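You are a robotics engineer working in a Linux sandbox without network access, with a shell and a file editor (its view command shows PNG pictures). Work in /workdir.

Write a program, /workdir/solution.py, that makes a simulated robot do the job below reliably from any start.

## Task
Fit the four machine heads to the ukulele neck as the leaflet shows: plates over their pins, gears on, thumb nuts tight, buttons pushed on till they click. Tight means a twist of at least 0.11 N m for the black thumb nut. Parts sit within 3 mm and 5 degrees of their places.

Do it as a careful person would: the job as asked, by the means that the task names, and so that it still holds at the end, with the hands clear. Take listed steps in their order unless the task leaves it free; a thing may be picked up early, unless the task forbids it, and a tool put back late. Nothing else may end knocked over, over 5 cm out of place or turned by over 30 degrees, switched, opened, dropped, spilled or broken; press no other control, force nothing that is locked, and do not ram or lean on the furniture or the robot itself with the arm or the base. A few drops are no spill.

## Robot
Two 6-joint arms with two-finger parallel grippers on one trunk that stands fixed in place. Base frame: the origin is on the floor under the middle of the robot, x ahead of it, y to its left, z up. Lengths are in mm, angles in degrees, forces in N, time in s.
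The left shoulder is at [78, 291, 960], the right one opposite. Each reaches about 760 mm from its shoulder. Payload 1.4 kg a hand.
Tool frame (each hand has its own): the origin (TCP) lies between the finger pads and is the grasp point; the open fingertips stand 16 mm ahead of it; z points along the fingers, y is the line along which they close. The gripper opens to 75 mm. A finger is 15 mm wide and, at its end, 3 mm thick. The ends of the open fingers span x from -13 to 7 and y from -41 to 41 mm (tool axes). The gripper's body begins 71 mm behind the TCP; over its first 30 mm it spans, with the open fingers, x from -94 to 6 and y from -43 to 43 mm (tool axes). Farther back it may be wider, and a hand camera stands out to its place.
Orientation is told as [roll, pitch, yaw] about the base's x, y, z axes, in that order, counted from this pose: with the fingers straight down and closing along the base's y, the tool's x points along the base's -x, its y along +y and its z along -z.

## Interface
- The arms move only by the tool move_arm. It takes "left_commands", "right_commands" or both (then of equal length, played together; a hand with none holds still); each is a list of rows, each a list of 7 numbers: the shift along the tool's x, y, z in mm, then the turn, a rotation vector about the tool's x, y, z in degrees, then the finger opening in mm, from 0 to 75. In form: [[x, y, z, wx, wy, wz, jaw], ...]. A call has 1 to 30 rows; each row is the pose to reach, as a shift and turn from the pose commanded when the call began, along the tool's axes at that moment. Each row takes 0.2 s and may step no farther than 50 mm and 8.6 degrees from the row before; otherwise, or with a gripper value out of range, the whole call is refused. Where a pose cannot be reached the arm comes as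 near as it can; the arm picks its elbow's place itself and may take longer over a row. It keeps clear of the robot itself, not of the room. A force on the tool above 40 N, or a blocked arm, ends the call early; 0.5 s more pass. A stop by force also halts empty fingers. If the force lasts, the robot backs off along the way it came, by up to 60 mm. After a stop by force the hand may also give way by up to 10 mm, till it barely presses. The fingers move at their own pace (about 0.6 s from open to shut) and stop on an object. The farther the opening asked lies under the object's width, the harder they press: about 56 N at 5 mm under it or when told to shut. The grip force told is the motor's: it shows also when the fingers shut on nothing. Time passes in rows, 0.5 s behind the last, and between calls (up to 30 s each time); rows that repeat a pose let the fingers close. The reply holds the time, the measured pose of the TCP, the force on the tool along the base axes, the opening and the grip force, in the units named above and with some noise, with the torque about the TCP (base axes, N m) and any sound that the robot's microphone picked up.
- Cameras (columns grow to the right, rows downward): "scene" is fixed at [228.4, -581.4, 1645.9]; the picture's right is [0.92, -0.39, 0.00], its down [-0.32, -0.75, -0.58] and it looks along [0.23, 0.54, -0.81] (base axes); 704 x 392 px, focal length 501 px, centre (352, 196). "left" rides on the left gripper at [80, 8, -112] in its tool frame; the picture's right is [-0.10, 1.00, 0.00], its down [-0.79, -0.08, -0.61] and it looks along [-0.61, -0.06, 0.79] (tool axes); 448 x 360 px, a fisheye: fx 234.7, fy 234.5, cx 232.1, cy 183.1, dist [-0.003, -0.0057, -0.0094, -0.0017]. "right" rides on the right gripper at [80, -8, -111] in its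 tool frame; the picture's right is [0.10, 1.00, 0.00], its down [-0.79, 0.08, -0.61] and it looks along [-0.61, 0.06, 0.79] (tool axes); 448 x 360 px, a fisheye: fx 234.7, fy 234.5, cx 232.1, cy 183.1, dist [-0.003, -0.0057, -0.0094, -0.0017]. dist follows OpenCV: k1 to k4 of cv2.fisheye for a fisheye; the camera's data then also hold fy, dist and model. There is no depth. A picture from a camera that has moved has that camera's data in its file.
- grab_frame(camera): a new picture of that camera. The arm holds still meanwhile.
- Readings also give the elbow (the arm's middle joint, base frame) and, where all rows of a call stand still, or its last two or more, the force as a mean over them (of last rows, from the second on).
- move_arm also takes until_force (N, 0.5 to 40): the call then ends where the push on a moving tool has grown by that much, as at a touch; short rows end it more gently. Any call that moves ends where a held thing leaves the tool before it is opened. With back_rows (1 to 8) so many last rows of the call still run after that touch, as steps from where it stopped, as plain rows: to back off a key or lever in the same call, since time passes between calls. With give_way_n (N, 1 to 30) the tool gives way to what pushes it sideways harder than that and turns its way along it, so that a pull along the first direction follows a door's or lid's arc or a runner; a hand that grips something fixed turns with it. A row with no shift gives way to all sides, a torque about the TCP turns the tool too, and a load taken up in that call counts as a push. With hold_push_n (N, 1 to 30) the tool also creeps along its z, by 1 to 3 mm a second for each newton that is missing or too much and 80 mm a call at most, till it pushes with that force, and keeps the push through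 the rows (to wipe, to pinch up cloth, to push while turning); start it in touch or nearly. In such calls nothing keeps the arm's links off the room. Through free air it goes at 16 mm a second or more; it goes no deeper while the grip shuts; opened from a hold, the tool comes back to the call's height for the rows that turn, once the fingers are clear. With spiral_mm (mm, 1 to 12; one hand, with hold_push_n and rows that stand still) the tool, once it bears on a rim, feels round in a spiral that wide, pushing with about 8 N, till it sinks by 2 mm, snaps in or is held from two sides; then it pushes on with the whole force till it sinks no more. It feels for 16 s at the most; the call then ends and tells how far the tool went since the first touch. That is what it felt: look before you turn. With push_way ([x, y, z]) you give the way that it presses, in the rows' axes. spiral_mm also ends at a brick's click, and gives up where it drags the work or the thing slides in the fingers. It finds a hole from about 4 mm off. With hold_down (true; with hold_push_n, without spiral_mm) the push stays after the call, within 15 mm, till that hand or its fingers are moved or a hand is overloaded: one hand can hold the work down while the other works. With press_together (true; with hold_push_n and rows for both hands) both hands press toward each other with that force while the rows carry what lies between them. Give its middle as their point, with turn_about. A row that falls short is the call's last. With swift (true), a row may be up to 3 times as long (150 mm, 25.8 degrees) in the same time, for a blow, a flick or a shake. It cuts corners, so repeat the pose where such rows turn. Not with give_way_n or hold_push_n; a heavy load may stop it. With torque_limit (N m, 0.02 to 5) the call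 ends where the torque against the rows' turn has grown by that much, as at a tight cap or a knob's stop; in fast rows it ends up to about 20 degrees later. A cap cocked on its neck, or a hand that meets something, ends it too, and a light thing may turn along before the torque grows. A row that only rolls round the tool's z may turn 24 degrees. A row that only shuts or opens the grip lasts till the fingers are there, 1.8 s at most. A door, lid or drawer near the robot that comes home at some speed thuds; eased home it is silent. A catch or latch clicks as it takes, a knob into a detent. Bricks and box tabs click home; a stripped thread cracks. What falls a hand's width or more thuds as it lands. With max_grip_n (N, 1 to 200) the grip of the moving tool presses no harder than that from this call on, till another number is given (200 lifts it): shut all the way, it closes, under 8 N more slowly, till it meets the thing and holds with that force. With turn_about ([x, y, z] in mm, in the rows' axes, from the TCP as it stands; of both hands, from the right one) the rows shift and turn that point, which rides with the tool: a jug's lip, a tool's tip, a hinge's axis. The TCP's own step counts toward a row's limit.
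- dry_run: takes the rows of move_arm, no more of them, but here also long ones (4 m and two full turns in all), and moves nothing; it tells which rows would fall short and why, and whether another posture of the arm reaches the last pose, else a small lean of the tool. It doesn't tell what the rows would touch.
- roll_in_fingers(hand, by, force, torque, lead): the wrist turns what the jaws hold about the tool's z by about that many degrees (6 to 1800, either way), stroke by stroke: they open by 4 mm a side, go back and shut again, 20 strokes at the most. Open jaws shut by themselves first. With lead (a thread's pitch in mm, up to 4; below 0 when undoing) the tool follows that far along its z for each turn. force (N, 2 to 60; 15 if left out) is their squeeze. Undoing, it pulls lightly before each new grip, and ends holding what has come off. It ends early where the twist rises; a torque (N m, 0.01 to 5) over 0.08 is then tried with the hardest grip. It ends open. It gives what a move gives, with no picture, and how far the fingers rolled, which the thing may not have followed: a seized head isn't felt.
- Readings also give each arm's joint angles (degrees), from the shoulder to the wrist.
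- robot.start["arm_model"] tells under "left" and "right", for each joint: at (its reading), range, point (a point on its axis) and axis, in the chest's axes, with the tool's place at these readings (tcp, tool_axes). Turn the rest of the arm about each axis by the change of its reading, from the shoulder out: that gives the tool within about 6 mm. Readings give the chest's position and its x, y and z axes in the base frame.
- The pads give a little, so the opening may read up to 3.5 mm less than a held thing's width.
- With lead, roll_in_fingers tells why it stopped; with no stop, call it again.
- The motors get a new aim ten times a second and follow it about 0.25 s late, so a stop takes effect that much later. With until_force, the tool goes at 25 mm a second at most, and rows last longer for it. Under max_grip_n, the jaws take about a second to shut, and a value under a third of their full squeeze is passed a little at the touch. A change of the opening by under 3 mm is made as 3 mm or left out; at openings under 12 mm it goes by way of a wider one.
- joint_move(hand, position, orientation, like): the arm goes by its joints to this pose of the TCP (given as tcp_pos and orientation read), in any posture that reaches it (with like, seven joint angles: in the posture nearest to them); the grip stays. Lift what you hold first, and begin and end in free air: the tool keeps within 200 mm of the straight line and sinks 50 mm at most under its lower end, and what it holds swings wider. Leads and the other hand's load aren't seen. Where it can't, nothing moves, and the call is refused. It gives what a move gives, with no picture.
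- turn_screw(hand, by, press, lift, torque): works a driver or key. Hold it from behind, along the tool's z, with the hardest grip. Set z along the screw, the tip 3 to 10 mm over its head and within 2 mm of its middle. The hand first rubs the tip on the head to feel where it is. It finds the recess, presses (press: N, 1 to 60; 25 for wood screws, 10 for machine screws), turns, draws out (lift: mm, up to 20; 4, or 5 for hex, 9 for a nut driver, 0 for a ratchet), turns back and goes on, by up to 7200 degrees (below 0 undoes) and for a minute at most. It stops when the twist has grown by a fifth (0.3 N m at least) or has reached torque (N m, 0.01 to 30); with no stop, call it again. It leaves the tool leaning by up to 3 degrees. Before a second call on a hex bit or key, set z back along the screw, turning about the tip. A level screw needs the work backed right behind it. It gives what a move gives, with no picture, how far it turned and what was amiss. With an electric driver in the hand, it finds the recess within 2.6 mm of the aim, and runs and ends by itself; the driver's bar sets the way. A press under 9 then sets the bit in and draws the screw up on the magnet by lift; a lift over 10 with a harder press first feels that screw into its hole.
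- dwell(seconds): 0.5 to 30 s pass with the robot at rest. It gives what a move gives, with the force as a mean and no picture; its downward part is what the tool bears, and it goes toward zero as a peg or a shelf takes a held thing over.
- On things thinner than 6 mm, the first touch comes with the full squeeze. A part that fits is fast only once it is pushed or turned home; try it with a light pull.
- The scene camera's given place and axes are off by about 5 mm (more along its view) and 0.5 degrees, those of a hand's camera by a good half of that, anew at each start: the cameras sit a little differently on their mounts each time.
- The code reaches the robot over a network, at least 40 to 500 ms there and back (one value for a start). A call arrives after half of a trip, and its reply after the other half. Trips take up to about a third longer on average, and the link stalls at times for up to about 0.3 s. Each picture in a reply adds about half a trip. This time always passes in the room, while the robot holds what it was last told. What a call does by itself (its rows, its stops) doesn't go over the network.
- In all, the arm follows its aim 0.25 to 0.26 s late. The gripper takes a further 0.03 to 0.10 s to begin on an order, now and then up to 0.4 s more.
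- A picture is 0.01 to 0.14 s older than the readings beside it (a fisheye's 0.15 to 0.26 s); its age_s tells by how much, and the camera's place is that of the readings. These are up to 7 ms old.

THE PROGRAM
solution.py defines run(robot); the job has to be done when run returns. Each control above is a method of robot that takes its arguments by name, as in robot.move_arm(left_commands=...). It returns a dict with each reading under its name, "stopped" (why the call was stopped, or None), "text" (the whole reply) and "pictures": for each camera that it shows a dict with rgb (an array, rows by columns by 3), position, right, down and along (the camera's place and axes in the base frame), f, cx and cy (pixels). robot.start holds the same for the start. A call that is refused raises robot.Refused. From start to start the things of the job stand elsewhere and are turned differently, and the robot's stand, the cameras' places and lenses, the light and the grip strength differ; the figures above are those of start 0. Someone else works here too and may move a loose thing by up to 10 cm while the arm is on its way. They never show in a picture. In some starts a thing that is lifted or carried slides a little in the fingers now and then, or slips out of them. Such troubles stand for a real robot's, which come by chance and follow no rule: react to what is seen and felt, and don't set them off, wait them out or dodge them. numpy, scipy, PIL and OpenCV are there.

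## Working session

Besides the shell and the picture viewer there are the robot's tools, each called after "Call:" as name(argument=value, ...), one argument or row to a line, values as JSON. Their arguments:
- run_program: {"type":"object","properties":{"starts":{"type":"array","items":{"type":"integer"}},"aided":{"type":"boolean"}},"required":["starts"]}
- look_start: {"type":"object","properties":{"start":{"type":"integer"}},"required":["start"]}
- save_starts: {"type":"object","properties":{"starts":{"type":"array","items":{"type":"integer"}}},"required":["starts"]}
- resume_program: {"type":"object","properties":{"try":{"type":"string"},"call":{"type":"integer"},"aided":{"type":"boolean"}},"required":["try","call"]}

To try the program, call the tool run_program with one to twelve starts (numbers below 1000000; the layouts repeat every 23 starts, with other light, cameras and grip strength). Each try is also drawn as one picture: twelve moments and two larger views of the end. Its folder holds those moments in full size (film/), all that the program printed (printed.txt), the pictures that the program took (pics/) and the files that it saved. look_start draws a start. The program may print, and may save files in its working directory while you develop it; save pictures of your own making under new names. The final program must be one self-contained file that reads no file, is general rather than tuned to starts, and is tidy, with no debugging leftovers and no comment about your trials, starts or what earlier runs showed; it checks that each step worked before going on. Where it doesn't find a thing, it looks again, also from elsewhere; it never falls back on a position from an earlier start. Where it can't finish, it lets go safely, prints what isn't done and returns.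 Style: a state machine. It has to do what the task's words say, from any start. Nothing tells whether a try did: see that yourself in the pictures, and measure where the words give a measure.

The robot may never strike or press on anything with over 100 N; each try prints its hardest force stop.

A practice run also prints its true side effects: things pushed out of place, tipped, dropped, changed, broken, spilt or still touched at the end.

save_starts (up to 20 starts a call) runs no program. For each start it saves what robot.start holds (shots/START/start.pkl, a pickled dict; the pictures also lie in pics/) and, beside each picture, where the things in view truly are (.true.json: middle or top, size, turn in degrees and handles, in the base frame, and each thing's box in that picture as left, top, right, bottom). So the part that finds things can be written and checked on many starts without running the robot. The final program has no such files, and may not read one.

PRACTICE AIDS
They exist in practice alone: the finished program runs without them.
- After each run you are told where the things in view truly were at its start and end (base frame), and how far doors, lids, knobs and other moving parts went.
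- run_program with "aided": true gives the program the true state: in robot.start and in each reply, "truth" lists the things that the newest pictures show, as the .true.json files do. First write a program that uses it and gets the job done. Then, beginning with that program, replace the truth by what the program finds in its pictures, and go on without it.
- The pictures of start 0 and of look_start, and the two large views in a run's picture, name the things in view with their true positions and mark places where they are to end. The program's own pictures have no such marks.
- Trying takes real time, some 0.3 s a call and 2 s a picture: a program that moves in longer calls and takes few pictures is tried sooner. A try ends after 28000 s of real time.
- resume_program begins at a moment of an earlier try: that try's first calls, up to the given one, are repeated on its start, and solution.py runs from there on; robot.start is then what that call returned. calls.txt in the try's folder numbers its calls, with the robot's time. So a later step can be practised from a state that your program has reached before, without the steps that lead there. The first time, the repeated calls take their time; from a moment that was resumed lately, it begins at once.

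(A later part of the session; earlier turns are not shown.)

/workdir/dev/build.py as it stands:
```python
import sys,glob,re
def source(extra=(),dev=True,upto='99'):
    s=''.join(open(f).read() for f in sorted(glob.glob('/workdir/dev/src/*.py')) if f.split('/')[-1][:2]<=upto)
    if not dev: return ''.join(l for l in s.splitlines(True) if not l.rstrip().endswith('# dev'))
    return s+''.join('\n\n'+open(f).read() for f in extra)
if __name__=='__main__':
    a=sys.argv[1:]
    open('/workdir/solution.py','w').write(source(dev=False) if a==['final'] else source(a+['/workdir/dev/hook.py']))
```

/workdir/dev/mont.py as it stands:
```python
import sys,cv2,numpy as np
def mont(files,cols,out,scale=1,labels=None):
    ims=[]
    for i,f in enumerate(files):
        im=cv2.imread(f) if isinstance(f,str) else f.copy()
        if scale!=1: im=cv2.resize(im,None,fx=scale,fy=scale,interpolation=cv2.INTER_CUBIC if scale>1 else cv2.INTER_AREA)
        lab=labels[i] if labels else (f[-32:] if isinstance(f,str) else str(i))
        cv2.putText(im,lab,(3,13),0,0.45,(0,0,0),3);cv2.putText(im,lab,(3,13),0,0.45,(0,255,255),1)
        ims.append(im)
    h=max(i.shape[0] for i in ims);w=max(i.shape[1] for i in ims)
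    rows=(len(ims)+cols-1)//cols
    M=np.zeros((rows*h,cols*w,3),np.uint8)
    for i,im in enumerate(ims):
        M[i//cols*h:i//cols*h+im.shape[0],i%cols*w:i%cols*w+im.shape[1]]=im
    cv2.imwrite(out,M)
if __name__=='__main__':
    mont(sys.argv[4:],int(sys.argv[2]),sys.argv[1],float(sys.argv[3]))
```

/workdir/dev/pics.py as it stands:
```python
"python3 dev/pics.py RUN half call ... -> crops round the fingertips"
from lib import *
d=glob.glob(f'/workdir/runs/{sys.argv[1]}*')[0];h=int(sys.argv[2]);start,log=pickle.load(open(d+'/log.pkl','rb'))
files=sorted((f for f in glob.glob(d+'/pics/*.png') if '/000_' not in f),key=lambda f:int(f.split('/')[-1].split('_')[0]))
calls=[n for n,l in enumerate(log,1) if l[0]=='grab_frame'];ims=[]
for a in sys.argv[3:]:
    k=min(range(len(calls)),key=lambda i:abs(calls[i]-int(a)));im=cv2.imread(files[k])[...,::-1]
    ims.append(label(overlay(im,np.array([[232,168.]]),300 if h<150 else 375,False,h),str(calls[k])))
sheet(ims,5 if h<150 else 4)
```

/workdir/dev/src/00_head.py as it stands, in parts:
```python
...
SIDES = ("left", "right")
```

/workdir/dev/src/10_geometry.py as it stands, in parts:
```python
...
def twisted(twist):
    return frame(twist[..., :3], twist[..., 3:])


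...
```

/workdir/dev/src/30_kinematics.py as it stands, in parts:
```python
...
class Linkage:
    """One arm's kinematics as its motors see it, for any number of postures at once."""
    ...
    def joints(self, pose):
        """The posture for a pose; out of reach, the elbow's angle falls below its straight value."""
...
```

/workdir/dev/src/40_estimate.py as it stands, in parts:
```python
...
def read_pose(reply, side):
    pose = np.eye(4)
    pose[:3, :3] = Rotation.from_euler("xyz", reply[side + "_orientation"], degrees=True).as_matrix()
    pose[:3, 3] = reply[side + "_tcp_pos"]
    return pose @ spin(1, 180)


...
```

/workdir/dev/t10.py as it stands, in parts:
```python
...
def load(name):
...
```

```bash
cd /workdir && grep -n -E "PLAN button|STATE push_on|PUSH " runs/034_start161/notes.txt | cut -c1-150; sed -n '1505,1650p' runs/034_start161/notes.txt | grep -v -E "see (neck|gear)" | cut -c1-150 | head -90
```

```text
45:[83 t=310] PLAN button aside [466.03  72.97 741.3 ] right 0.0 40.0 False 18.93 5.53 [411.    84.   736.85] 0 0
1457:[853 t=2826] PLAN button 0 [372.14  40.96 744.14] left 0.0 10.0 True 4.6 2.3 [474.49  34.09 791.64] 0 0
1485:[871 t=2878] STATE push_on
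1495:[879 t=2908] PUSH 13 [-0.72  1.65  0.58  0.13 -0.34  0.22] snap None
1501:[881 t=2913] PLAN button 1 [365.48 119.9  744.22] right 0.0 15.0 True 5.58 2.86 [475.41 -33.47 791.76] 0 0
1523:[896 t=2954] STATE push_on
1535:[905 t=2987] PUSH 13 [ 0.48 -1.82 -0.05 -0.28 -0.06 -0.38] snap None
1541:[907 t=2993] PLAN button 2 [411.95  84.68 744.4 ] left 180.0 35.0 True 9.48 4.89 [607.67  70.04 792.  ] 0 0
1569:[923 t=3039] STATE push_on
1657:[976 t=3238] PLAN button 2 [409.63 129.46 744.83] left 180.0 35.0 True 9.48 4.92 [607.89  70.07 792.5 ] 0 0
1694:[993 t=3278] STATE push_on
1783:[1047 t=3479] PLAN button 2 [409.35 130.04 745.17] left 180.0 40.0 True 9.87 4.8 [607.79  70.1  792.87] 0 0
1808:[1060 t=3511] STATE push_on
1831:[1075 t=3567] PUSH 13 [ 4.15  1.78  0.55  0.26 -0.23 -0.15] snap None
1837:[1077 t=3573] PLAN button 3 [470.78 191.31 745.08] left 0.0 10.0 False 20.48 2.3 [366.   -60.   740.63] 0 0
1856:[1092 t=3622] PLAN button 3 [366.28 -59.36 745.11] left 180.0 45.0 True 11.34 5.25 [609.25  -0.27 792.85] 0 0
1897:[1111 t=3675] STATE push_on
1945:[1140 t=3782] PUSH 13 [ 3.75  2.69  1.02  0.14 -0.23 -0.27] snap None
[885 t=2926] STATE pick
[887 t=2930]   see button ok sup 1.00 n 53 sur 0.7 [-0.39  0.2   0.49  0.07  0.03 -0.4 ]
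[888 t=2936] touch 0.22
[889 t=2940] pick off [-0.76  0.33 -0.91 -0.05  0.01 -0.04]
[890 t=2942] gap 25.7 55.1
[892 t=2944]   see button ok sup 0.92 n 48 sur 1.2 [ 0.14  0.12  0.14 -0.41  0.76 -0.45]
[892 t=2944] STATE bring
[894 t=2949]   see button ok sup 0.94 n 48 sur 1.8 [ 0.31  0.04  0.1  -0.21  1.22 -1.32]
[894 t=2949] line up [ 1.14  0.67 12.96  0.38  0.19 -0.79]
[896 t=2954]   see button ok sup 0.92 n 48 sur 1.5 [ 0.27  0.04  0.1  -0.27  1.02 -1.09]
[896 t=2954] line up [ 0.31 -0.8   0.36 -0.11 -0.17  0.13]
[896 t=2954] STATE push_on
[897 t=2954]   see button ok sup 0.92 n 48 sur 1.6 [ 0.28  0.04  0.09 -0.17  1.1  -1.22]
[897 t=2954]   see plate ok sup 0.83 n 47 sur 2.6 [-0.41 -1.19  0.85 -0.14  0.07 -0.07]
[897 t=2954] SHAFT [-22.95 -34.32   0.19  -0.07  -0.05  -0.52] [-14.28   0.18  -0.29   0.06  -0.1    0.03]
[899 t=2962] askew 7 -5.3 0.39 [-0.3 -0.6 -0.1]
[900 t=2965] askew 7 -1.3 1.61 [-0.4 -0.3  0.3]
[901 t=2972] OFFER 0 [-1.   -1.16 -0.3   0.04 -0.02 -0.01] [-0.3 -0.9  1.4]
[903 t=2979] captive [2.74 0.68]
[904 t=2983] BUTTON -2 2 [-0.8  -1.46  0.04 -0.17 -0.06 -0.15] [-0.9  0.   1. ]
[905 t=2987] PUSH 13 [ 0.48 -1.82 -0.05 -0.28 -0.06 -0.38] snap None
[905 t=2987] STATE release
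[907 t=2993] STATE check
[907 t=2993] STATE accept
[907 t=2993] STATE choose
[907 t=2993] STATE approach
[907 t=2993] PLAN button 2 [411.95  84.68 744.4 ] left 180.0 35.0 True 9.48 4.89 [607.67  70.04 792.  ] 0 0
[911 t=3006]   see button ok sup 1.00 n 51 sur 2.0 [ 2.98  1.46 -0.03 -0.01 -0.12  1.84]
[911 t=3006] confirm button 1.0 0.81 [0.18 0.01 0.   0.   0.   0.27] True
[911 t=3006] STATE pick
[913 t=3010]   see button ok sup 0.94 n 54 sur 1.8 [ 0.52  0.42 -0.2   0.01 -0.09  0.17]
[914 t=3016] touch -0.91
[915 t=3020] pick off [ 0.21  0.06 -0.11 -0.24  0.08  0.01]
[916 t=3022] gap 25.7 55.1
[918 t=3024]   see button ok sup 0.98 n 46 sur 1.4 [-0.31 -0.05 -0.04  0.11 -1.   -0.79]
[918 t=3024] STATE bring
[921 t=3034]   see button ok sup 0.63 n 46 sur 1.6 [-0.31 -0.2   0.28 -0.47  0.91 -0.38]
[921 t=3034] line up [ 0.5  -0.19 13.38 -0.3   1.69  0.45]
[923 t=3039]   see button ok sup 0.74 n 43 sur 0.8 [-0.41  0.03 -0.02  0.21 -0.34  0.55]
[923 t=3039] line up [ 0.85  0.09 -1.21  0.64 -0.95  0.87]
[923 t=3039] STATE push_on
[924 t=3039]   see button ok sup 0.70 n 43 sur 0.8 [-0.28  0.13  0.    0.14 -0.46  0.61]
[924 t=3039]   see plate ok sup 0.77 n 151 sur 1.9 [-0.27 -0.19  0.28  0.02  0.    0.03]
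[924 t=3039] SHAFT [ 24.04  34.37   0.24   0.1    0.07 179.82] [-13.79   0.3   -1.28   0.58  -1.1    0.98]
[926 t=3048] askew 7 -5.3 -1.15 [0.  0.2 0.6]
[927 t=3051] askew 7 -1.3 -2.73 [-1.7 -0.6 -1.6]
[928 t=3058] OFFER 0 [ 9.9  -1.1  -7.51 -0.35 -1.3  -0.27] [ 2.   0.3 -0.5]
[930 t=3062]   see button ok sup 0.71 n 31 sur 0.7 [-0.26 -0.08 -0.02 -0.14 -0.47  0.26]
[930 t=3062]   see plate ok sup 0.76 n 135 sur 1.9 [-0.79 -0.33 -0.17 -0.04  0.05  0.19]
[930 t=3062] SHAFT [ 24.14  34.4    0.24   0.13  -0.02 179.91] [-13.26  -0.12  -9.44  -0.57  -1.43  -0.78]
[932 t=3070] askew 7 -5.3 0.1 [ 0.6  0.2 -1.9]
[933 t=3073] askew 7 -1.3 -1.56 [ 1.   0.  -0.6]
[934 t=3080] OFFER 1 [ 9.77 -1.28 -6.51 -0.44 -1.63 -0.33] [ 1.3 -0.4  0. ]
[936 t=3085]   see button ok sup 0.74 n 31 sur 0.9 [-0.45 -0.2   0.09 -0.33 -0.12  0.49]
[936 t=3085]   see plate ok sup 0.78 n 149 sur 0.8 [-0.22 -0.22 -0.03 -0.01  0.02  0.07]
[936 t=3085] SHAFT [ 24.16  34.43   0.25   0.13  -0.05 179.93] [-13.75  -0.71  -9.09  -0.73  -1.54  -0.18]
[938 t=3092] askew 7 -5.3 2.08 [ 1.8 -1.  -0.7]
[939 t=3099] OFFER 2 [-6.15 -0.43 -4.11 -0.17 -0.03  0.21] [ 0.6 -0.5 -0.6]
[941 t=3103]   see button ok sup 0.65 n 34 sur 0.9 [-0.27 -0.12 -0.   -0.28 -0.52  0.52]
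[941 t=3103]   see plate ok sup 0.75 n 143 sur 1.1 [-0.42 -0.26 -0.19 -0.01  0.05  0.1 ]
[941 t=3103] SHAFT [ 24.19  34.45   0.25   0.11  -0.09 179.96] [-13.3    0.94  -3.79  -0.04  -0.31  -0.06]
[943 t=3111] askew 7 -5.3 -1.89 [ 0.6 -0.2 -0.4]
[944 t=3114] askew 7 -1.3 -2.87 [-0.7 -0.3 -1. ]
[945 t=3121] OFFER 3 [10.39 -0.89 -6.12 -0.44 -1.5  -0.3 ] [-0.6  0.5 -0.6]
[947 t=3126]   see button ok sup 0.62 n 34 sur 0.9 [-0.27 -0.06  0.01 -0.51 -0.38  0.41]
[947 t=3126]   see plate ok sup 0.80 n 144 sur 1.2 [-0.39 -0.27 -0.08  0.02  0.06  0.14]
[947 t=3126] SHAFT [  24.22   34.48    0.25   -0.07    0.11 -180.  ] [-14.2   -0.42  -6.4   -0.53  -1.56  -0.47]
[949 t=3134] askew 7 -5.3 -1.76 [0.8 0.6 0.1]
[950 t=3137] askew 7 -1.3 -1.45 [1. 0. 0.]
[951 t=3144] OFFER 4 [10.   -0.89 -7.9  -0.35 -1.7  -0.35] [ 0.9 -0.3 -0.1]
[953 t=3149]   see button ok sup 0.71 n 31 sur 0.8 [-0.35 -0.14  0.08 -0.39 -0.09  0.3 ]
[953 t=3149]   see plate ok sup 0.79 n 141 sur 1.1 [-0.47 -0.13 -0.16 -0.02  0.08  0.06]
[953 t=3149] SHAFT [  24.27   34.49    0.24   -0.04    0.14 -179.98] [-14.02  -1.63  -8.57  -0.15  -1.63  -0.37]
[955 t=3157] askew 7 -5.3 -1.79 [-1.6  0.5 -0.5]
[956 t=3160] askew 7 -1.3 -2.5 [ 1.  -0.3 -0.7]
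[957 t=3166] OFFER 5 [ 9.92 -0.47 -5.97 -0.25 -1.54 -0.36] [ 0.9 -0.2 -0.5]
[959 t=3172]   see button ok sup 0.57 n 37 sur 0.9 [-0.26 -0.11  0.01 -0.5  -0.36  0.44]
[959 t=3172]   see plate ok sup 0.78 n 151 sur 0.7 [-0.06 -0.    0.09 -0.03  0.04 -0.07]
[959 t=3172] SHAFT [  24.28   34.48    0.25   -0.02    0.16 -179.99] [-14.64   0.03  -4.7   -0.35  -1.61  -0.17]
[961 t=3179] askew 7 -5.3 -2.33 [-0.2  0.1 -0.4]
[962 t=3182] askew 7 -1.3 -2.09 [-0.3  0.7 -0.3]
[963 t=3189] OFFER 6 [10.32 -0.15 -7.94 -0.3  -1.48 -0.26] [ 1.4 -1.5 -0.6]
[965 t=3194]   see button ok sup 0.76 n 34 sur 0.6 [-0.21  0.13 -0.12  0.19 -0.16  0.22]
[965 t=3194]   see plate ok sup 0.79 n 136 sur 1.0 [-0.43 -0.14 -0.16 -0.01  0.05  0.07]
[965 t=3194] SHAFT [  24.32   34.49    0.24   -0.02    0.19 -179.97] [-13.72   0.74 -11.1    0.56  -1.43  -0.64]
[967 t=3202] askew 7 -5.3 -2.17 [ 1.7 -0.7 -0.6]
[968 t=3206] askew 7 -1.3 -2.3 [ 0.3  0.4 -1.8]
[969 t=3212] OFFER 7 [10.39  0.07 -7.12 -0.42 -1.65 -0.27] [ 2.5 -0.6  0.1]
[970 t=3217] TROUBLE the button's socket does not find the shaft
[970 t=3217] STATE recover
```

```bash
cd /workdir && cat out/t21.txt; python3 dev/pics.py 034_start161 55 918 921 924 930 936 989 993 1000 1060 1067 && python3 - <<'E'
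import pickle,numpy as np
np.set_printoptions(suppress=True,precision=1,linewidth=200)
s,L=pickle.load(open('runs/034_start161/log.pkl','rb'))
for c in list(range(918,937))+list(range(1060,1076)):
    n,k,r=L[c-1]
    t=[(x['name'][:7],x['centre'],x.get('turn')) for x in r.get('truth',[]) if x['name'] in('tuning button','machine head') and x['centre'][0]>540 and x['centre'][1]>40]
    print(c,n[:4],r.get('left_tcp_pos'),r.get('left_orientation'),r.get('left_joint angles'),t)
E
```

```text
034_start64 8
918 grab None None None [('machine', [580.0, 45.0, 796.0], None)]
919 move [624.7, 55.6, 834.2] [-3.8, -39.6, 2.3] [25.6, 61.3, 0.0, 51.1, 29.9, 103.8, 21.8] [('machine', [580.0, 45.0, 796.0], None), ('tuning ', [632.0, 63.0, 810.0], None)]
920 move [623.4, 54.9, 833.1] [-4.5, -39.2, 2.4] [25.5, 61.2, 0.0, 51.4, 29.9, 103.1, 21.9] [('machine', [580.0, 45.0, 796.0], None), ('tuning ', [629.0, 61.0, 809.0], None)]
921 grab None None None [('machine', [580.0, 45.0, 796.0], None), ('tuning ', [629.0, 61.0, 809.0], None)]
922 move [623.5, 54.9, 818.4] [-4.6, -37.5, 1.9] [25.2, 63.7, 0.0, 49.2, 31.0, 101.8, 21.7] [('machine', [580.0, 45.0, 796.0], None), ('tuning ', [629.0, 61.0, 795.0], None)]
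923 grab None None None [('machine', [580.0, 45.0, 796.0], None), ('tuning ', [629.0, 61.0, 795.0], None)]
924 grab None None None [('machine', [580.0, 45.0, 796.0], None), ('tuning ', [629.0, 61.0, 795.0], None)]
925 move [621.1, 57.4, 812.2] [-3.4, -32.1, 4.2] [24.9, 72.8, 0.0, 30.6, 46.4, 101.8, 24.9] [('machine', [580.0, 45.0, 796.0], None), ('tuning ', [620.0, 67.0, 788.0], None)]
926 move [614.8, 56.8, 812.3] [-3.7, -32.5, 4.4] [25.2, 68.5, 0.0, 39.2, 41.7, 102.1, 25.2] [('machine', [580.0, 45.0, 796.0], None), ('tuning ', [618.0, 65.0, 789.0], None)]
927 move [609.1, 56.4, 813.0] [-3.6, -32.1, 4.3] [25.5, 67.0, 0.0, 41.8, 41.1, 102.1, 25.5] [('machine', [580.0, 45.0, 796.0], None), ('tuning ', [612.0, 64.0, 790.0], None)]
928 move [598.5, 54.7, 811.7] [-3.5, -37.2, -0.1] [26.4, 57.7, 0.0, 62.1, 24.7, 102.3, 21.2] [('machine', [580.0, 45.0, 796.0], None), ('tuning ', [605.0, 62.0, 789.0], None)]
929 move [623.3, 55.1, 810.3] [-3.4, -37.3, -0.1] [25.3, 64.6, 0.0, 49.3, 30.3, 101.7, 20.2] [('machine', [580.0, 45.0, 796.0], None), ('tuning ', [628.0, 61.0, 787.0], None)]
930 grab None None None [('machine', [580.0, 45.0, 796.0], None), ('tuning ', [628.0, 61.0, 787.0], None)]
931 move [618.9, 58.4, 820.2] [-4.8, -43.6, 6.1] [26.5, 57.3, 0.0, 64.0, 17.9, 107.4, 24.1] [('machine', [580.0, 45.0, 796.0], None), ('tuning ', [627.0, 65.0, 797.0], None)]
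932 move [611.8, 58.0, 816.6] [-5.0, -43.8, 6.3] [26.8, 55.9, 0.0, 67.7, 15.4, 107.7, 24.5] [('machine', [580.0, 45.0, 796.0], None), ('tuning ', [621.0, 66.0, 793.0], None)]
933 move [606.2, 57.3, 815.9] [-4.7, -43.4, 6.0] [27.2, 55.1, 0.0, 69.3, 15.2, 107.9, 24.7] [('machine', [580.0, 45.0, 796.0], None), ('tuning ', [615.0, 65.0, 792.0], None)]
934 move [599.0, 55.0, 812.7] [-3.7, -36.9, 0.4] [26.3, 57.9, 0.0, 61.5, 25.3, 102.2, 21.6] [('machine', [580.0, 45.0, 796.0], None), ('tuning ', [605.0, 62.0, 789.0], None)]
935 move [623.7, 55.3, 810.7] [-3.5, -36.9, 0.3] [25.2, 65.3, 0.0, 47.7, 31.7, 101.6, 20.6] [('machine', [580.0, 45.0, 796.0], None), ('tuning ', [629.0, 61.0, 787.0], None)]
936 grab None None None [('machine', [580.0, 45.0, 796.0], None), ('tuning ', [629.0, 61.0, 787.0], None)]
1060 grab None None None [('machine', [580.0, 45.0, 796.0], None), ('tuning ', [630.0, 62.0, 797.0], None)]
1061 grab None None None [('machine', [580.0, 45.0, 796.0], None), ('tuning ', [630.0, 62.0, 797.0], None)]
1062 move [622.1, 55.7, 817.2] [-4.3, -38.1, 6.1] [25.9, 63.7, 0.0, 49.7, 31.1, 105.2, 25.6] [('machine', [580.0, 45.0, 796.0], None), ('tuning ', [628.0, 63.0, 794.0], None)]
1063 move [613.8, 56.9, 812.3] [-4.1, -37.8, 6.2] [26.1, 61.7, 0.0, 54.5, 28.6, 105.4, 26.0] [('machine', [580.0, 45.0, 796.0], None), ('tuning ', [620.0, 65.0, 789.0], None)]
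1064 move [609.0, 56.7, 811.3] [-4.2, -37.7, 6.0] [26.3, 60.4, 0.0, 57.1, 27.4, 105.3, 26.0] [('machine', [580.0, 45.0, 796.0], None), ('tuning ', [615.0, 63.0, 788.0], None)]
1065 move [597.2, 55.0, 811.3] [-4.0, -42.2, 1.4] [27.2, 54.0, 0.0, 71.8, 14.2, 105.0, 21.5] [('machine', [580.0, 45.0, 796.0], None), ('tuning ', [605.0, 62.0, 788.0], None)]
1066 move [623.2, 55.5, 812.8] [-4.0, -42.3, 1.4] [25.9, 59.7, 0.0, 60.6, 19.2, 104.2, 20.5] [('machine', [580.0, 45.0, 796.0], None), ('tuning ', [630.0, 61.0, 789.0], None)]
1067 grab None None None [('machine', [580.0, 45.0, 796.0], None), ('tuning ', [630.0, 61.0, 789.0], None)]
1068 move [617.2, 59.1, 819.8] [-5.1, -48.7, 6.6] [27.3, 54.2, 0.0, 73.1, 7.2, 110.1, 23.0] [('machine', [580.0, 45.0, 796.0], None), ('tuning ', [627.0, 66.0, 796.0], None)]
1069 move [611.3, 58.4, 820.1] [-5.3, -49.2, 6.8] [27.7, 52.8, 0.0, 75.9, 5.3, 110.5, 23.3] [('machine', [580.0, 45.0, 796.0], None), ('tuning ', [622.0, 66.0, 797.0], None)]
1070 move [610.4, 58.7, 822.2] [-6.0, -49.9, 7.7] [27.8, 52.1, 0.0, 77.3, 3.9, 110.8, 23.6] [('machine', [580.0, 45.0, 796.0], None), ('tuning ', [621.0, 67.0, 799.0], None)]
1071 move [606.7, 54.8, 820.6] [-4.4, -42.9, 1.1] [26.7, 54.6, 0.0, 68.9, 15.4, 104.4, 20.7] [('machine', [580.0, 45.0, 796.0], None), ('tuning ', [615.0, 61.0, 797.0], None)]
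1072 move [604.9, 52.8, 821.2] [-3.7, -42.6, 0.9] [27.1, 54.8, 0.0, 68.1, 16.6, 105.1, 21.0] [('machine', [580.0, 45.0, 796.0], None), ('tuning ', [613.0, 61.0, 798.0], None)]
1073 move [606.8, 56.9, 820.8] [-5.3, -43.3, 1.5] [26.3, 53.9, 0.0, 70.5, 13.8, 103.7, 20.4] [('machine', [580.0, 45.0, 796.0], None), ('tuning ', [614.0, 61.0, 797.0], None)]
1074 move [604.6, 53.4, 820.3] [-4.3, -43.0, 0.9] [26.9, 54.3, 0.0, 69.5, 15.1, 104.6, 20.7] [('machine', [580.0, 45.0, 796.0], None), ('tuning ', [613.0, 61.0, 797.0], None)]
1075 move [602.6, 53.0, 820.5] [-5.0, -43.4, 1.7] [27.1, 53.5, 0.0, 71.4, 13.5, 104.6, 21.2] [('machine', [580.0, 45.0, 796.0], None), ('tuning ', [612.0, 61.0, 798.0], None)]
```

View /workdir/out/m.png

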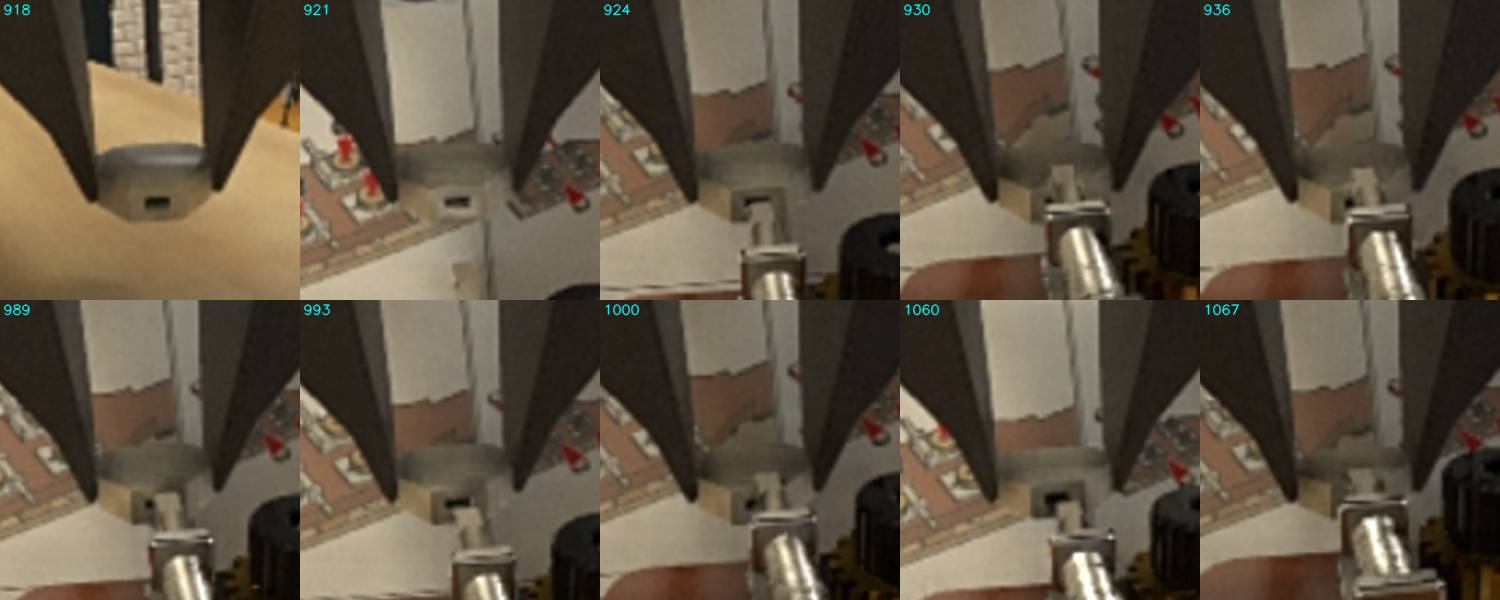

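```bash
cd /workdir && cat out/t21.txt; cat dev/src/30_kinematics.py; sed -n 60,174p dev/src/40_estimate.py
```

```text
034_start64 8


# ---------------------------------------------------------------------------------- kinematics

JOINTS = [0, 1, 3, 4, 5, 6]


class Linkage:
    """One arm's kinematics as its motors see it, for any number of postures at once."""

    def __init__(self, start, side):
        model = start["arm_model"][side]
        at, axes = np.array(model["at"])[JOINTS], np.array(model["axis"])[JOINTS]
        base, shoulder, elbow, wrist, bend, _ = np.array(model["point"])[JOINTS]
        centre = bend + axes[4] * ((wrist - bend) @ axes[4])
        self.limits = np.array(model["range"], float)[JOINTS]
        self.limits[0] = np.sort(self.limits[0] * np.sign(axes[0, 2]))
        self.foot = np.array([*base[:2], shoulder[2] + start["chest position"][2]])
        self.offset = np.linalg.norm((shoulder - base)[:2])
        self.upper, self.fore = np.linalg.norm(elbow - shoulder), np.linalg.norm(wrist - elbow)
        self.crook = np.degrees(np.arccos((wrist - elbow)[2] / self.fore)) - at[1] - at[2]
        self.limits[2, 0] = 8 - self.crook
        self.drop = np.linalg.norm(centre - wrist)
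        self.tool = np.array(model["tool_axes"]) @ (model["tcp"] - centre)

    def links(self, q):
        """The frames at the elbow, the wrist and the TCP."""
        q = np.moveaxis(np.asarray(q, float), -1, 0)
        elbow = frame(self.foot) @ spin(2, q[0]) @ flat(self.offset, 0) @ spin(1, q[1]) @ flat(0, 0, self.upper)
        wrist = elbow @ spin(1, q[2] + self.crook) @ flat(0, 0, self.fore) @ spin(1, q[3] - self.crook)
        return elbow, wrist, wrist @ flat(0, 0, self.drop) @ spin(0, q[4] - 90) @ spin(2, q[5]) @ frame(self.tool)

    def pose(self, q):
        return self.links(q)[-1]

    def joints(self, pose):
        """The posture for a pose; out of reach, the elbow's angle falls below its straight value."""
        centre = carry(pose, -self.tool) - self.foot
        swing = bearing(centre)
        local = spin(2, -swing) @ pose
        pitch = np.arctan2(local[..., 0, 2], local[..., 2, 2]) % (2 * np.pi)
        bend = -np.degrees(np.arcsin(np.clip(local[..., 1, 2], -1, 1)))
        roll = np.degrees(np.arctan2(local[..., 1, 0], local[..., 1, 1]))
        out = np.hypot(centre[..., 0], centre[..., 1]) - self.offset - self.drop * np.sin(pitch)
        up = centre[..., 2] - self.drop * np.cos(pitch)
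        cosine = (out ** 2 + up ** 2 - self.upper ** 2 - self.fore ** 2) / (2 * self.upper * self.fore)
        knee = np.arccos(np.clip(cosine, -1, 1))
        lift = np.arctan2(out, up) - np.arctan2(self.fore * np.sin(knee), self.upper + self.fore * np.cos(knee))
        lift, knee = np.degrees(lift), np.degrees(knee) - self.crook - 100 * np.maximum(cosine - 1, 0)
        return np.stack([swing, lift, knee, np.degrees(pitch) - lift - knee, bend + 90, roll], -1)

    def spare(self, q):
        """How many degrees lie between a posture and the nearest end of a joint's use."""
        return np.minimum(q - self.limits[:, 0], self.limits[:, 1] - q).min(-1)

    def jacobian(self, q, point=(0, 0, 0)):
        """Motion of a point of the tool (mm) and turn (degrees) in base axes, per degree of each joint."""
        poses = self.pose(q + np.vstack([np.zeros(6), 0.01 * np.eye(6)])) @ frame(point)
        moves = twist_of(inverse(poses[0]) @ poses[1:]) / 0.01
        return np.vstack([poses[0, :3, :3] @ moves[:, :3].T, poses[0, :3, :3] @ moves[:, 3:].T])

    def leverage(self, q):
        """How far the hand's weight hangs out from each joint, in units of 300 mm."""
        elbow, wrist, tool = self.links(q)
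        weight = carry(tool, (-self.tool[0], 0, -110))
        out = np.stack([np.cos(np.radians(q[..., 0])), np.sin(np.radians(q[..., 0])), 0 * q[..., 0]], -1)
        levers = [((weight - origin) * out).sum(-1) for origin in (self.foot, elbow[..., :3, 3], wrist[..., :3, 3])]
        sideways = -100 * np.sin(np.radians(q[..., 4] - 90))
        return np.stack([0 * sideways, *levers, sideways, 0 * sideways], -1) / 300
        self.belief, self.kind, self.shape = belief, kind, shape
        self.trust, self.is_shy, self.balks = 1.0, False, 0
        self.put(parent, local, sigma)

    def put(self, parent, local, sigma):
        self.parent, self.local = parent, local
        self.belief.reset(self, sigma)

    def hand_over(self, parent):
        local, slope = self.belief.linearise(lambda x: inverse(parent.poses(x)) @ self.poses(x))
        self.parent, self.local = parent, local
        self.belief.tie(self, slope)

    def poses(self, x):
        own = self.local @ twisted(x[..., self.belief.blocks[self]])
        return own if self.parent is None else self.parent.poses(x) @ own

    @property
    def pose(self):
        return self.poses(self.belief.mean)

    @property
    def middle(self):
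        return carry(self.pose, self.shape.middle)

    @property
    def is_tipped(self):
        return self.shape in TIPPED_SHAPES.values()

    def seen_from(self, other):
        return inverse(other.pose) @ self.pose


class ArmModel:
    """Where a hand and its camera truly are, given the motors' readings."""

    DOUBTS = {
        "zero": [1.5, 2, 2, 2.5, 2.5, 2.5],
        "gain": [0.3, 0.3, 0.3, 0.3, 0.3, 0.3],
        "sag": [0, 0.6, 0.6, 1, 1, 0],
        "foot": [3, 3, 3, 0.3, 0.3, 0.3],
        "wrist": [3, 3, 3, 1, 1, 1],
        "camera": [2.5, 2.5, 2.5, 0.4, 0.4, 0.4],
        "drift": [0.08, 0.1, 0.1, 0.15, 0.15, 0.15],
        "play": [0.08, 0.03, 0.03, 0.06, 0.08, 0.12],
    }
    MIDDLE = np.array([0, 45, 80, 45, 90, 0])
    BENDING = 0.055

    def __init__(self, belief, start, side):
        self.belief, self.side = belief, side
        self.linkage = Linkage(start, side)
        self.read = read_pose(start, side)
        self.q, self.lag = self.linkage.joints(self.read), np.zeros(6)
        self.mount = inverse(self.read) @ camera_pose(start["pictures"][side])
        self.forget()

    def forget(self):
        for name, sigma in self.DOUBTS.items():
            self.belief.reset((self.side, name), np.array(sigma))

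    def note(self, reply, aim):
        """Take new readings. Links bend under a load; errors that no formula holds fade as the joints move."""
        self.read = read_pose(reply, self.side)
        q = self.linkage.joints(self.read)
        self.lag = self.linkage.joints(aim) - q
        q = q - self.BENDING * (self.lag - np.clip(self.lag, -0.4, 0.4))
        moved = np.abs(q - self.q)
        self.q = q
        self.belief.fade((self.side, "drift"), np.full(6, np.exp(-moved.max() / 40)), self.DOUBTS["drift"])
        self.belief.fade((self.side, "play"), np.exp(-(moved / 0.25) ** 2), self.DOUBTS["play"])

    def block(self, x, name):
        return x[..., self.belief.blocks[self.side, name]]

    def true_poses(self, x, q):
        error = (self.block(x, "zero") + self.block(x, "drift") + self.block(x, "play")
                 + self.block(x, "gain") * (q - self.MIDDLE) / 60 + self.block(x, "sag") * self.linkage.leverage(q))
        foot = frame(self.linkage.foot)
        return (foot @ twisted(self.block(x, "foot")) @ inverse(foot)
                @ self.linkage.pose(q + error) @ twisted(self.block(x, "wrist")))

    def poses(self, x):
        return self.true_poses(x, self.q)

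    def camera_poses(self, x, q):
        return self.true_poses(x, q) @ self.mount @ twisted(self.block(x, "camera"))

    @property
    def pose(self):
        return self.poses(self.belief.mean)

    def pose_at(self, q):
        return self.true_poses(self.belief.mean, q)

    def joints_for(self, pose):
        """The readings at which the hand truly has this pose."""
        q = self.linkage.joints(pose @ inverse(self.pose) @ self.read)
        for _ in range(4):
            q = self.linkage.joints(pose @ inverse(self.pose_at(q)) @ self.linkage.pose(q))
        return q


def read_pose(reply, side):
    pose = np.eye(4)
    pose[:3, :3] = Rotation.from_euler("xyz", reply[side + "_orientation"], degrees=True).as_matrix()
    pose[:3, 3] = reply[side + "_tcp_pos"]
    return pose @ spin(1, 180)


def camera_pose(data):
    pose = np.eye(4)
    pose[:3, :3] = Rotation.from_matrix(np.array([data["right"], data["down"], data["along"]]).T).as_matrix()
    pose[:3, 3] = data["position"]
    return pose
```

```bash
cd /workdir && pkill xargs; cat > dev/t22.py <<'E'
"joint lag after free-air glides: python3 dev/t22.py RUN [from to]"
from lib import *
import re
d=glob.glob(f'/workdir/runs/{sys.argv[1]}*')[0];start,log=pickle.load(open(d+'/log.pkl','rb'))
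lo,hi=(map(int,sys.argv[2:4]) if len(sys.argv)>2 else (0,-1))
link={s:Linkage(start,s) for s in SIDES};aim={s:read_pose(start,s) for s in SIDES}
tags={}
for l in open(d+'/notes.txt'):
    m=re.match(r'\[(\d+) t=\d+\] +(\S+)',l)
    if m: tags.setdefault(int(m[1]),[]).append(m[2])
rows=[]
for n,(nm,kw,r) in enumerate(log,1):
    if nm!='move_arm' or 'refused' in r: continue
    s='left' if 'left_commands' in kw else 'right';c=np.array(kw[s+'_commands']);P=aim[s]@twisted(c[:,:6]);read=read_pose(r,s)
    aim[s]=read if r['stopped'] else P[-1]
    q=link[s].joints(P);lag=link[s].joints(read)-q[-1]
    rocked=len(q)>9 and np.abs(np.diff(q[-9:],axis=0)[1:]*np.diff(q[-9:],axis=0)[:-1]).sum()>0 and (np.diff(q[-9:,3])[1:]*np.diff(q[-9:,3])[:-1]<0).all()
    if lo<=n<=hi: print(n,s[0],len(c),'rock' if rocked else '    ','q',q[-1].round(0),'lag',lag.round(2),'err',(read[:3,3]-P[-1][:3,3]).round(1),'amp',(q[-10]-q[-1]).round(2) if rocked else '',tags.get(n,''))
    if rocked and ('pick' in tags.get(n,[]) or 'line' in tags.get(n+1,[])): rows.append((s,*q[-1],*lag,*(read[:3,3]-P[-1][:3,3])))
for s in SIDES:
    A=np.array([r[1:] for r in rows if r[0]==s],float)
    if len(A): print(d[-14:],s,len(A),'lag mean',A[:,6:12].mean(0),'sd',A[:,6:12].std(0),'err sd',A[:,12:].std(0))
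E
python3 dev/t22.py 034_start161 894 946; for r in 034_start64 034_start60 034_start32 031_start28 031_start35; do python3 dev/t22.py $r; done
```

```text
895 r 14 rock q [32. 49. 73. 45. 96. 32.] lag [-0.1  -0.23  0.38 -0.22 -0.    0.05] err [-0.1 -1.   0.2] amp [ 0.37 -0.85  1.58 -1.45  1.1   0.64] 
898 r 11 rock q [33. 44. 83. 35. 98. 27.] lag [-0.11  0.03  0.01  0.19 -0.02 -0.  ] err [-0.4 -1.2 -0.4] amp [ 0.4  -0.71  1.45 -1.46  1.13  0.61] 
899 r 12 rock q [32. 46. 80. 36. 98. 27.] lag [-0.03 -0.19  0.09  0.09 -0.19 -0.1 ] err [-0.5 -0.1  1. ] amp [ 0.41 -0.63  1.36 -1.44  1.18  0.57] ['askew']
900 r 11 rock q [32. 47. 79. 36. 98. 27.] lag [ 0.04 -0.23  0.04  0.39 -0.28 -0.1 ] err [-1.7  0.3  1.4] amp [ 0.41 -0.65  1.4  -1.46  1.17  0.56] ['askew']
901 r 29 rock q [31. 51. 68. 45. 96. 31.] lag [ 0.14 -0.09  0.52  1.36 -0.73 -0.01] err [-8.9 -1.5 -2.1] amp [ 0.41 -0.64  1.39 -1.44  1.19  0.56] ['OFFER']
902 r 12 rock q [31. 52. 67. 48. 96. 31.] lag [-0.1   0.13  0.2   0.46  0.2   0.08] err [-2.1 -2.9 -2.1] amp [ 0.38 -0.83  1.68 -1.55  1.12  0.62] 
903 r 13 rock q [30. 51. 70. 46. 95. 30.] lag [ 0.2  -0.55  0.32 -0.31 -0.67  0.12] err [-1.1  3.7  3.1] amp [ 0.38 -0.83  1.65 -1.51  1.12  0.64] ['captive']
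904 r 17 rock q [31. 51. 68. 44. 97. 31.] lag [ 0.21  0.15  0.55  2.47 -0.97 -0.01] err [-14.3  -3.1  -4.9] amp [ 0.38 -0.82  1.63 -1.53  1.11  0.64] ['BUTTON']
905 r 15      q [31. 51. 68. 44. 97. 31.] lag [ 0.21  0.2   0.47  2.57 -0.84  0.19] err [-14.2  -3.4  -5. ] amp  ['PUSH', 'STATE']
906 r 5      q [31. 52. 68. 47. 96. 31.] lag [-0.03 -0.   -0.07  0.09 -0.19 -0.04] err [-0.2  0.2  0.3] amp  
907 r 13 rock q [31. 51. 65. 51. 96. 31.] lag [-0.04  0.11  0.04 -0.05  0.06 -0.06] err [ 0.  -0.6 -1.1] amp [ 0.37 -0.89  1.68 -1.5   1.1   0.63] ['STATE', 'STATE', 'STATE', 'STATE', 'PLAN']
908 r 16      q [-14.   4.  94.  83.  88.   1.] lag [ 0.17  0.26 -0.15 -0.44  0.36  0.46] err [ 2.5 -0.6 -0.9] amp  
909 l 30      q [-23.  43.  89.  49. 127.  99.] lag [ 0.19 -0.66  1.24 -1.03  0.26  0.09] err [-1.   1.1  0.1] amp  
910 l 6      q [-23.  43.  90.  49. 128. 100.] lag [-0.03 -0.45  1.06 -1.05  0.14 -0.02] err [-1.3 -0.1 -0.8] amp  
912 l 11 rock q [-23.  44.  93.  44. 128.  98.] lag [-0.04 -0.31  0.77 -0.92  0.08  0.07] err [-0.4 -0.3 -0.5] amp [ 0.39 -0.21  0.75 -0.67  0.92  1.14] 
914 l 20 rock q [-23.  47.  94.  41. 126.  97.] lag [ 0.05 -0.98  0.5  -0.9   0.97  0.19] err [ 2.7 -3.7  6.1] amp [ 0.4  -0.23  0.78 -0.67  0.92  1.15] ['touch']
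915 l 13 rock q [-23.  46.  93.  41. 128.  97.] lag [ 0.02 -0.35  0.85 -1.    0.02 -0.1 ] err [-0.4  0.2 -0.6] amp [ 0.4  -0.2   0.74 -0.68  0.92  1.14] ['pick']
916 l 5      q [-23.  46.  93.  41. 128.  97.] lag [ 0.04 -0.25  0.66 -0.61  0.09  0.08] err [-0.8  0.3 -0.5] amp  ['gap']
917 l 4      q [-23.  42.  92.  47. 128.  98.] lag [ 0.16  0.2   1.09 -0.92  0.08  0.01] err [-2.9  2.2 -5.4] amp  
919 l 30      q [-26.  63.  48.  33.  76. -22.] lag [ 0.3  -1.72  3.36 -2.75  0.5   0.16] err [0.3 1.9 1.9] amp  
920 l 8      q [-26.  62.  50.  31.  77. -22.] lag [ 0.09 -0.96  1.8  -1.19  0.19  0.03] err [-1.   1.   0.8] amp  
922 l 14 rock q [-25.  65.  47.  32.  78. -22.] lag [-0.05 -0.91  2.08 -1.34 -0.02  0.02] err [-1.9  0.4 -1. ] amp [ 0.36 -1.08  2.36 -2.01  1.24  0.09] 
925 l 12 rock q [-25.  75.  25.  49.  78. -25.] lag [-0.02 -2.26  5.25 -2.45  0.16  0.02] err [-4.3  1.3 -4. ] amp [ 0.34 -1.57  3.32 -2.44  1.23  0.14] 
926 l 13 rock q [-25.  70.  36.  44.  78. -25.] lag [ 0.08 -1.12  3.09 -1.95  0.11  0.05] err [-1.9  1.5 -3.9] amp [ 0.33 -1.68  3.48 -2.32  1.22  0.19] ['askew']
927 l 11 rock q [-26.  68.  40.  42.  78. -25.] lag [ 0.03 -0.87  2.28 -1.01  0.18 -0.03] err [-3.3  1.4 -3.1] amp [ 0.34 -1.41  2.95 -2.22  1.22  0.21] ['askew']
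928 l 29 rock q [-26.  58.  61.  26.  78. -21.] lag [ 0.02 -0.53  1.54 -1.73 -0.14 -0.06] err [ 0.5  0.4 -0.9] amp [ 0.34 -1.21  2.54 -2.05  1.23  0.22] ['OFFER']
929 l 19 rock q [-25.  66.  47.  32.  78. -20.] lag [-0.03 -0.88  2.18 -1.49 -0.   -0.07] err [-1.8  0.5 -1.6] amp [ 0.35 -0.9   1.99 -1.89  1.23  0.15] 
931 l 14 rock q [-27.  58.  63.  19.  72. -24.] lag [ 0.08 -0.53  1.4  -0.75  0.12 -0.03] err [-2.3  1.7 -1.9] amp [ 0.35 -1.    2.18 -1.91  1.26  0.09] 
932 l 12 rock q [-27.  56.  66.  17.  72. -24.] lag [ 0.18 -0.07  1.5  -1.6   0.02 -0.04] err [-0.7  2.4 -5.3] amp [ 0.36 -0.76  1.73 -1.73  1.26  0.  ] ['askew']
933 l 11 rock q [-27.  55.  68.  16.  72. -25.] lag [ 0.06  0.05  1.2  -0.97  0.01 -0.07] err [-2.2  1.8 -6. ] amp [ 0.36 -0.72  1.65 -1.71  1.26  0.01] ['askew']
934 l 29 rock q [-26.  58.  60.  27.  78. -22.] lag [ 0.02 -0.38  1.43 -1.44 -0.06 -0.05] err [-0.4  0.6 -2.2] amp [ 0.36 -0.72  1.65 -1.73  1.25  0.02] ['OFFER']
935 l 19 rock q [-25.  66.  46.  33.  78. -21.] lag [-0.04 -0.69  1.9  -1.29 -0.01 -0.03] err [-1.8  0.3 -2.2] amp [ 0.35 -0.92  2.02 -1.9   1.23  0.15] 
937 l 11 rock q [-24.  72.  32.  44.  83. -17.] lag [-0.01 -1.75  3.8  -2.31  0.21  0.02] err [-1.8  0.1 -1. ] amp [ 0.34 -1.43  3.04 -2.29  1.23  0.15] 
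938 l 13 rock q [-25.  68.  40.  40.  83. -18.] lag [ 0.08 -0.83  2.2  -2.05 -0.07 -0.02] err [ 1.   0.6 -1.3] amp [ 0.34 -1.47  3.11 -2.24  1.23  0.18] ['askew']
939 l 29 rock q [-26.  61.  55.  29.  78. -21.] lag [ 0.29 -0.36  0.96 -2.5  -0.61 -0.04] err [7.2 1.8 2.6] amp [ 0.34 -1.25  2.66 -2.07  1.25  0.18] ['OFFER']
940 l 16 rock q [-25.  64.  50.  30.  78. -21.] lag [-0.04 -1.19  2.37 -1.54  0.13  0.15] err [-2.2  0.2  0.4] amp [ 0.35 -0.96  2.11 -1.93  1.24  0.14] 
942 l 13 rock q [-26.  56.  66.  15.  78. -16.] lag [ 0.01 -0.42  1.48 -1.14  0.06 -0.12] err [-2.1  0.9 -2.6] amp [ 0.35 -0.91  2.04 -1.87  1.25  0.06] 
943 l 12 rock q [-26.  55.  69.  13.  78. -16.] lag [ 0.08 -0.01  1.26 -0.94  0.09 -0.1 ] err [-2.5  1.8 -5.8] amp [ 0.36 -0.67  1.6  -1.7   1.27 -0.04] ['askew']
944 l 11 rock q [-26.  54.  71.  12.  78. -17.] lag [ 0.07 -0.03  1.33 -0.83  0.18 -0.08] err [-3.4  1.8 -6.4] amp [ 0.37 -0.63  1.54 -1.68  1.27 -0.03] ['askew']
945 l 29 rock q [-26.  58.  61.  26.  78. -22.] lag [ 0.16 -0.52  1.63 -1.67 -0.06  0.07] err [ 0.3  1.9 -1.7] amp [ 0.37 -0.61  1.51 -1.68  1.27 -0.02] ['OFFER']
946 l 20 rock q [-25.  66.  47.  32.  78. -20.] lag [ 0.04 -0.81  1.62 -0.95  0.17 -0.03] err [-1.4  0.6  0.1] amp [ 0.35 -0.9   1.99 -1.89  1.23  0.15] 
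s/034_start161 left 53 lag mean [ 0.02 -0.4   1.04 -0.67  0.03 -0.01] sd [0.07 0.27 0.6  0.45 0.1  0.1 ] err sd [0.73 0.65 1.51]
s/034_start161 right 24 lag mean [ 0.07  0.17 -0.08  0.03 -0.03  0.1 ] sd [0.06 0.25 0.44 0.34 0.13 0.09] err sd [0.88 0.56 1.81]
ns/034_start64 left 58 lag mean [ 0.04 -0.2   0.1   0.34  0.02  0.2 ] sd [0.12 0.3  0.32 0.33 0.1  0.12] err sd [1.09 0.74 1.52]
ns/034_start64 right 2 lag mean [-0.01 -0.01 -0.07 -0.08 -0.04  0.13] sd [0.02 0.07 0.15 0.31 0.1  0.1 ] err sd [0.15 0.66 0.97]
ns/034_start60 right 42 lag mean [-0.1   0.09  0.04 -0.11 -0.13 -0.02] sd [0.09 0.31 0.22 0.35 0.18 0.15] err sd [0.98 0.91 1.54]
ns/034_start32 left 12 lag mean [ 0.06 -0.07  0.18 -0.01 -0.03 -0.07] sd [0.06 0.14 0.29 0.17 0.1  0.07] err sd [0.98 0.77 1.43]
ns/034_start32 right 21 lag mean [ 0.05  0.05  0.21 -0.04  0.04 -0.03] sd [0.06 0.21 0.27 0.21 0.08 0.07] err sd [0.97 0.44 2.1 ]
ns/031_start28 left 26 lag mean [ 0.09  0.01  0.01  0.17  0.06 -0.01] sd [0.05 0.19 0.38 0.32 0.11 0.07] err sd [0.6  0.54 1.73]
ns/031_start28 right 30 lag mean [ 0.11  0.01  0.19 -0.07 -0.07  0.05] sd [0.05 0.16 0.27 0.22 0.11 0.07] err sd [0.86 0.51 1.37]
ns/031_start35 left 27 lag mean [ 0.06 -0.06  0.21 -0.04 -0.   -0.01] sd [0.06 0.13 0.31 0.22 0.08 0.08] err sd [0.64 0.7  1.36]
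ns/031_start35 right 32 lag mean [-0.04  0.16 -0.26  0.23 -0.05 -0.03] sd [0.07 0.3  0.3  0.24 0.08 0.09] err sd [0.69 0.72 1.73]
```

```bash
cd /workdir && cat out/t21.txt; ls out/gears; for r in runs/0{29,31,34}_*; do echo -n "${r#runs/}: "; awk '/PLAN button [0-3]/{s=$5; t=""; for(i=1;i<=NF;i++) if($i=="left"||$i=="right") t=substr($i,1,1) $(i+2)} /STATE push_on/{n=0} /OFFER/{n++} /PUSH 13|does not find/{printf "s%s/%s:%d%s ", s, t, n, ($0~/find/?"X":"")}' $r/notes.txt; echo; done; grep -h -E "OFFER" runs/0{29,31,34}_*/notes.txt | sed 's/.*OFFER//' | tr -d '[]' | awk '{k=($2>-6.8 && $3*$3<16 && $4*$4<16)?"in":($2>4?"past":"blocked"); c[k]++; z[k]+=$4} END{for(k in c) print k,c[k],z[k]/c[k]}'
```

```text
034_start64 8
034_start32 29
034_start32.pkl
034_start64.pkl
029_start23: s0/l10.0:1 s1/r10.0:1 s2/l35.0:2 
029_start31: 
029_start37: s0/r10.0:1 s1/r10.0:1 s2/r20.0:1 s3/r20.0:1 
029_start41: s0/l10.0:1 s2/l20.0:1 s3/l20.0:1 
031_start28: s0/r10.0:1 s1/r10.0:1 s2/l40.0:1 
031_start35: s0/l10.0:1 s1/r10.0:1 s2/l30.0:2 s3/r25.0:2 
031_start43: s0/l15.0:1 s1/r10.0:1 s2/l40.0:1 
031_start54: s0/l-10.0:1 s1/r10.0:1 s2/r25.0:2 s3/r20.0:2 
034_start161: s0/l10.0:1 s1/r15.0:1 s2/l35.0:8X s2/l35.0:8X s2/l40.0:2 s3/l45.0:4 
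034_start32: 
034_start60: s0/r10.0:1 s1/r10.0:1 s3/r20.0:8X 
034_start64: s0/l5.0:1 s1/l10.0:1 s2/l20.0:1 s3/l20.0:1 
past 24 -7.11708
in 39 -0.402564
blocked 4 -5.2775
```

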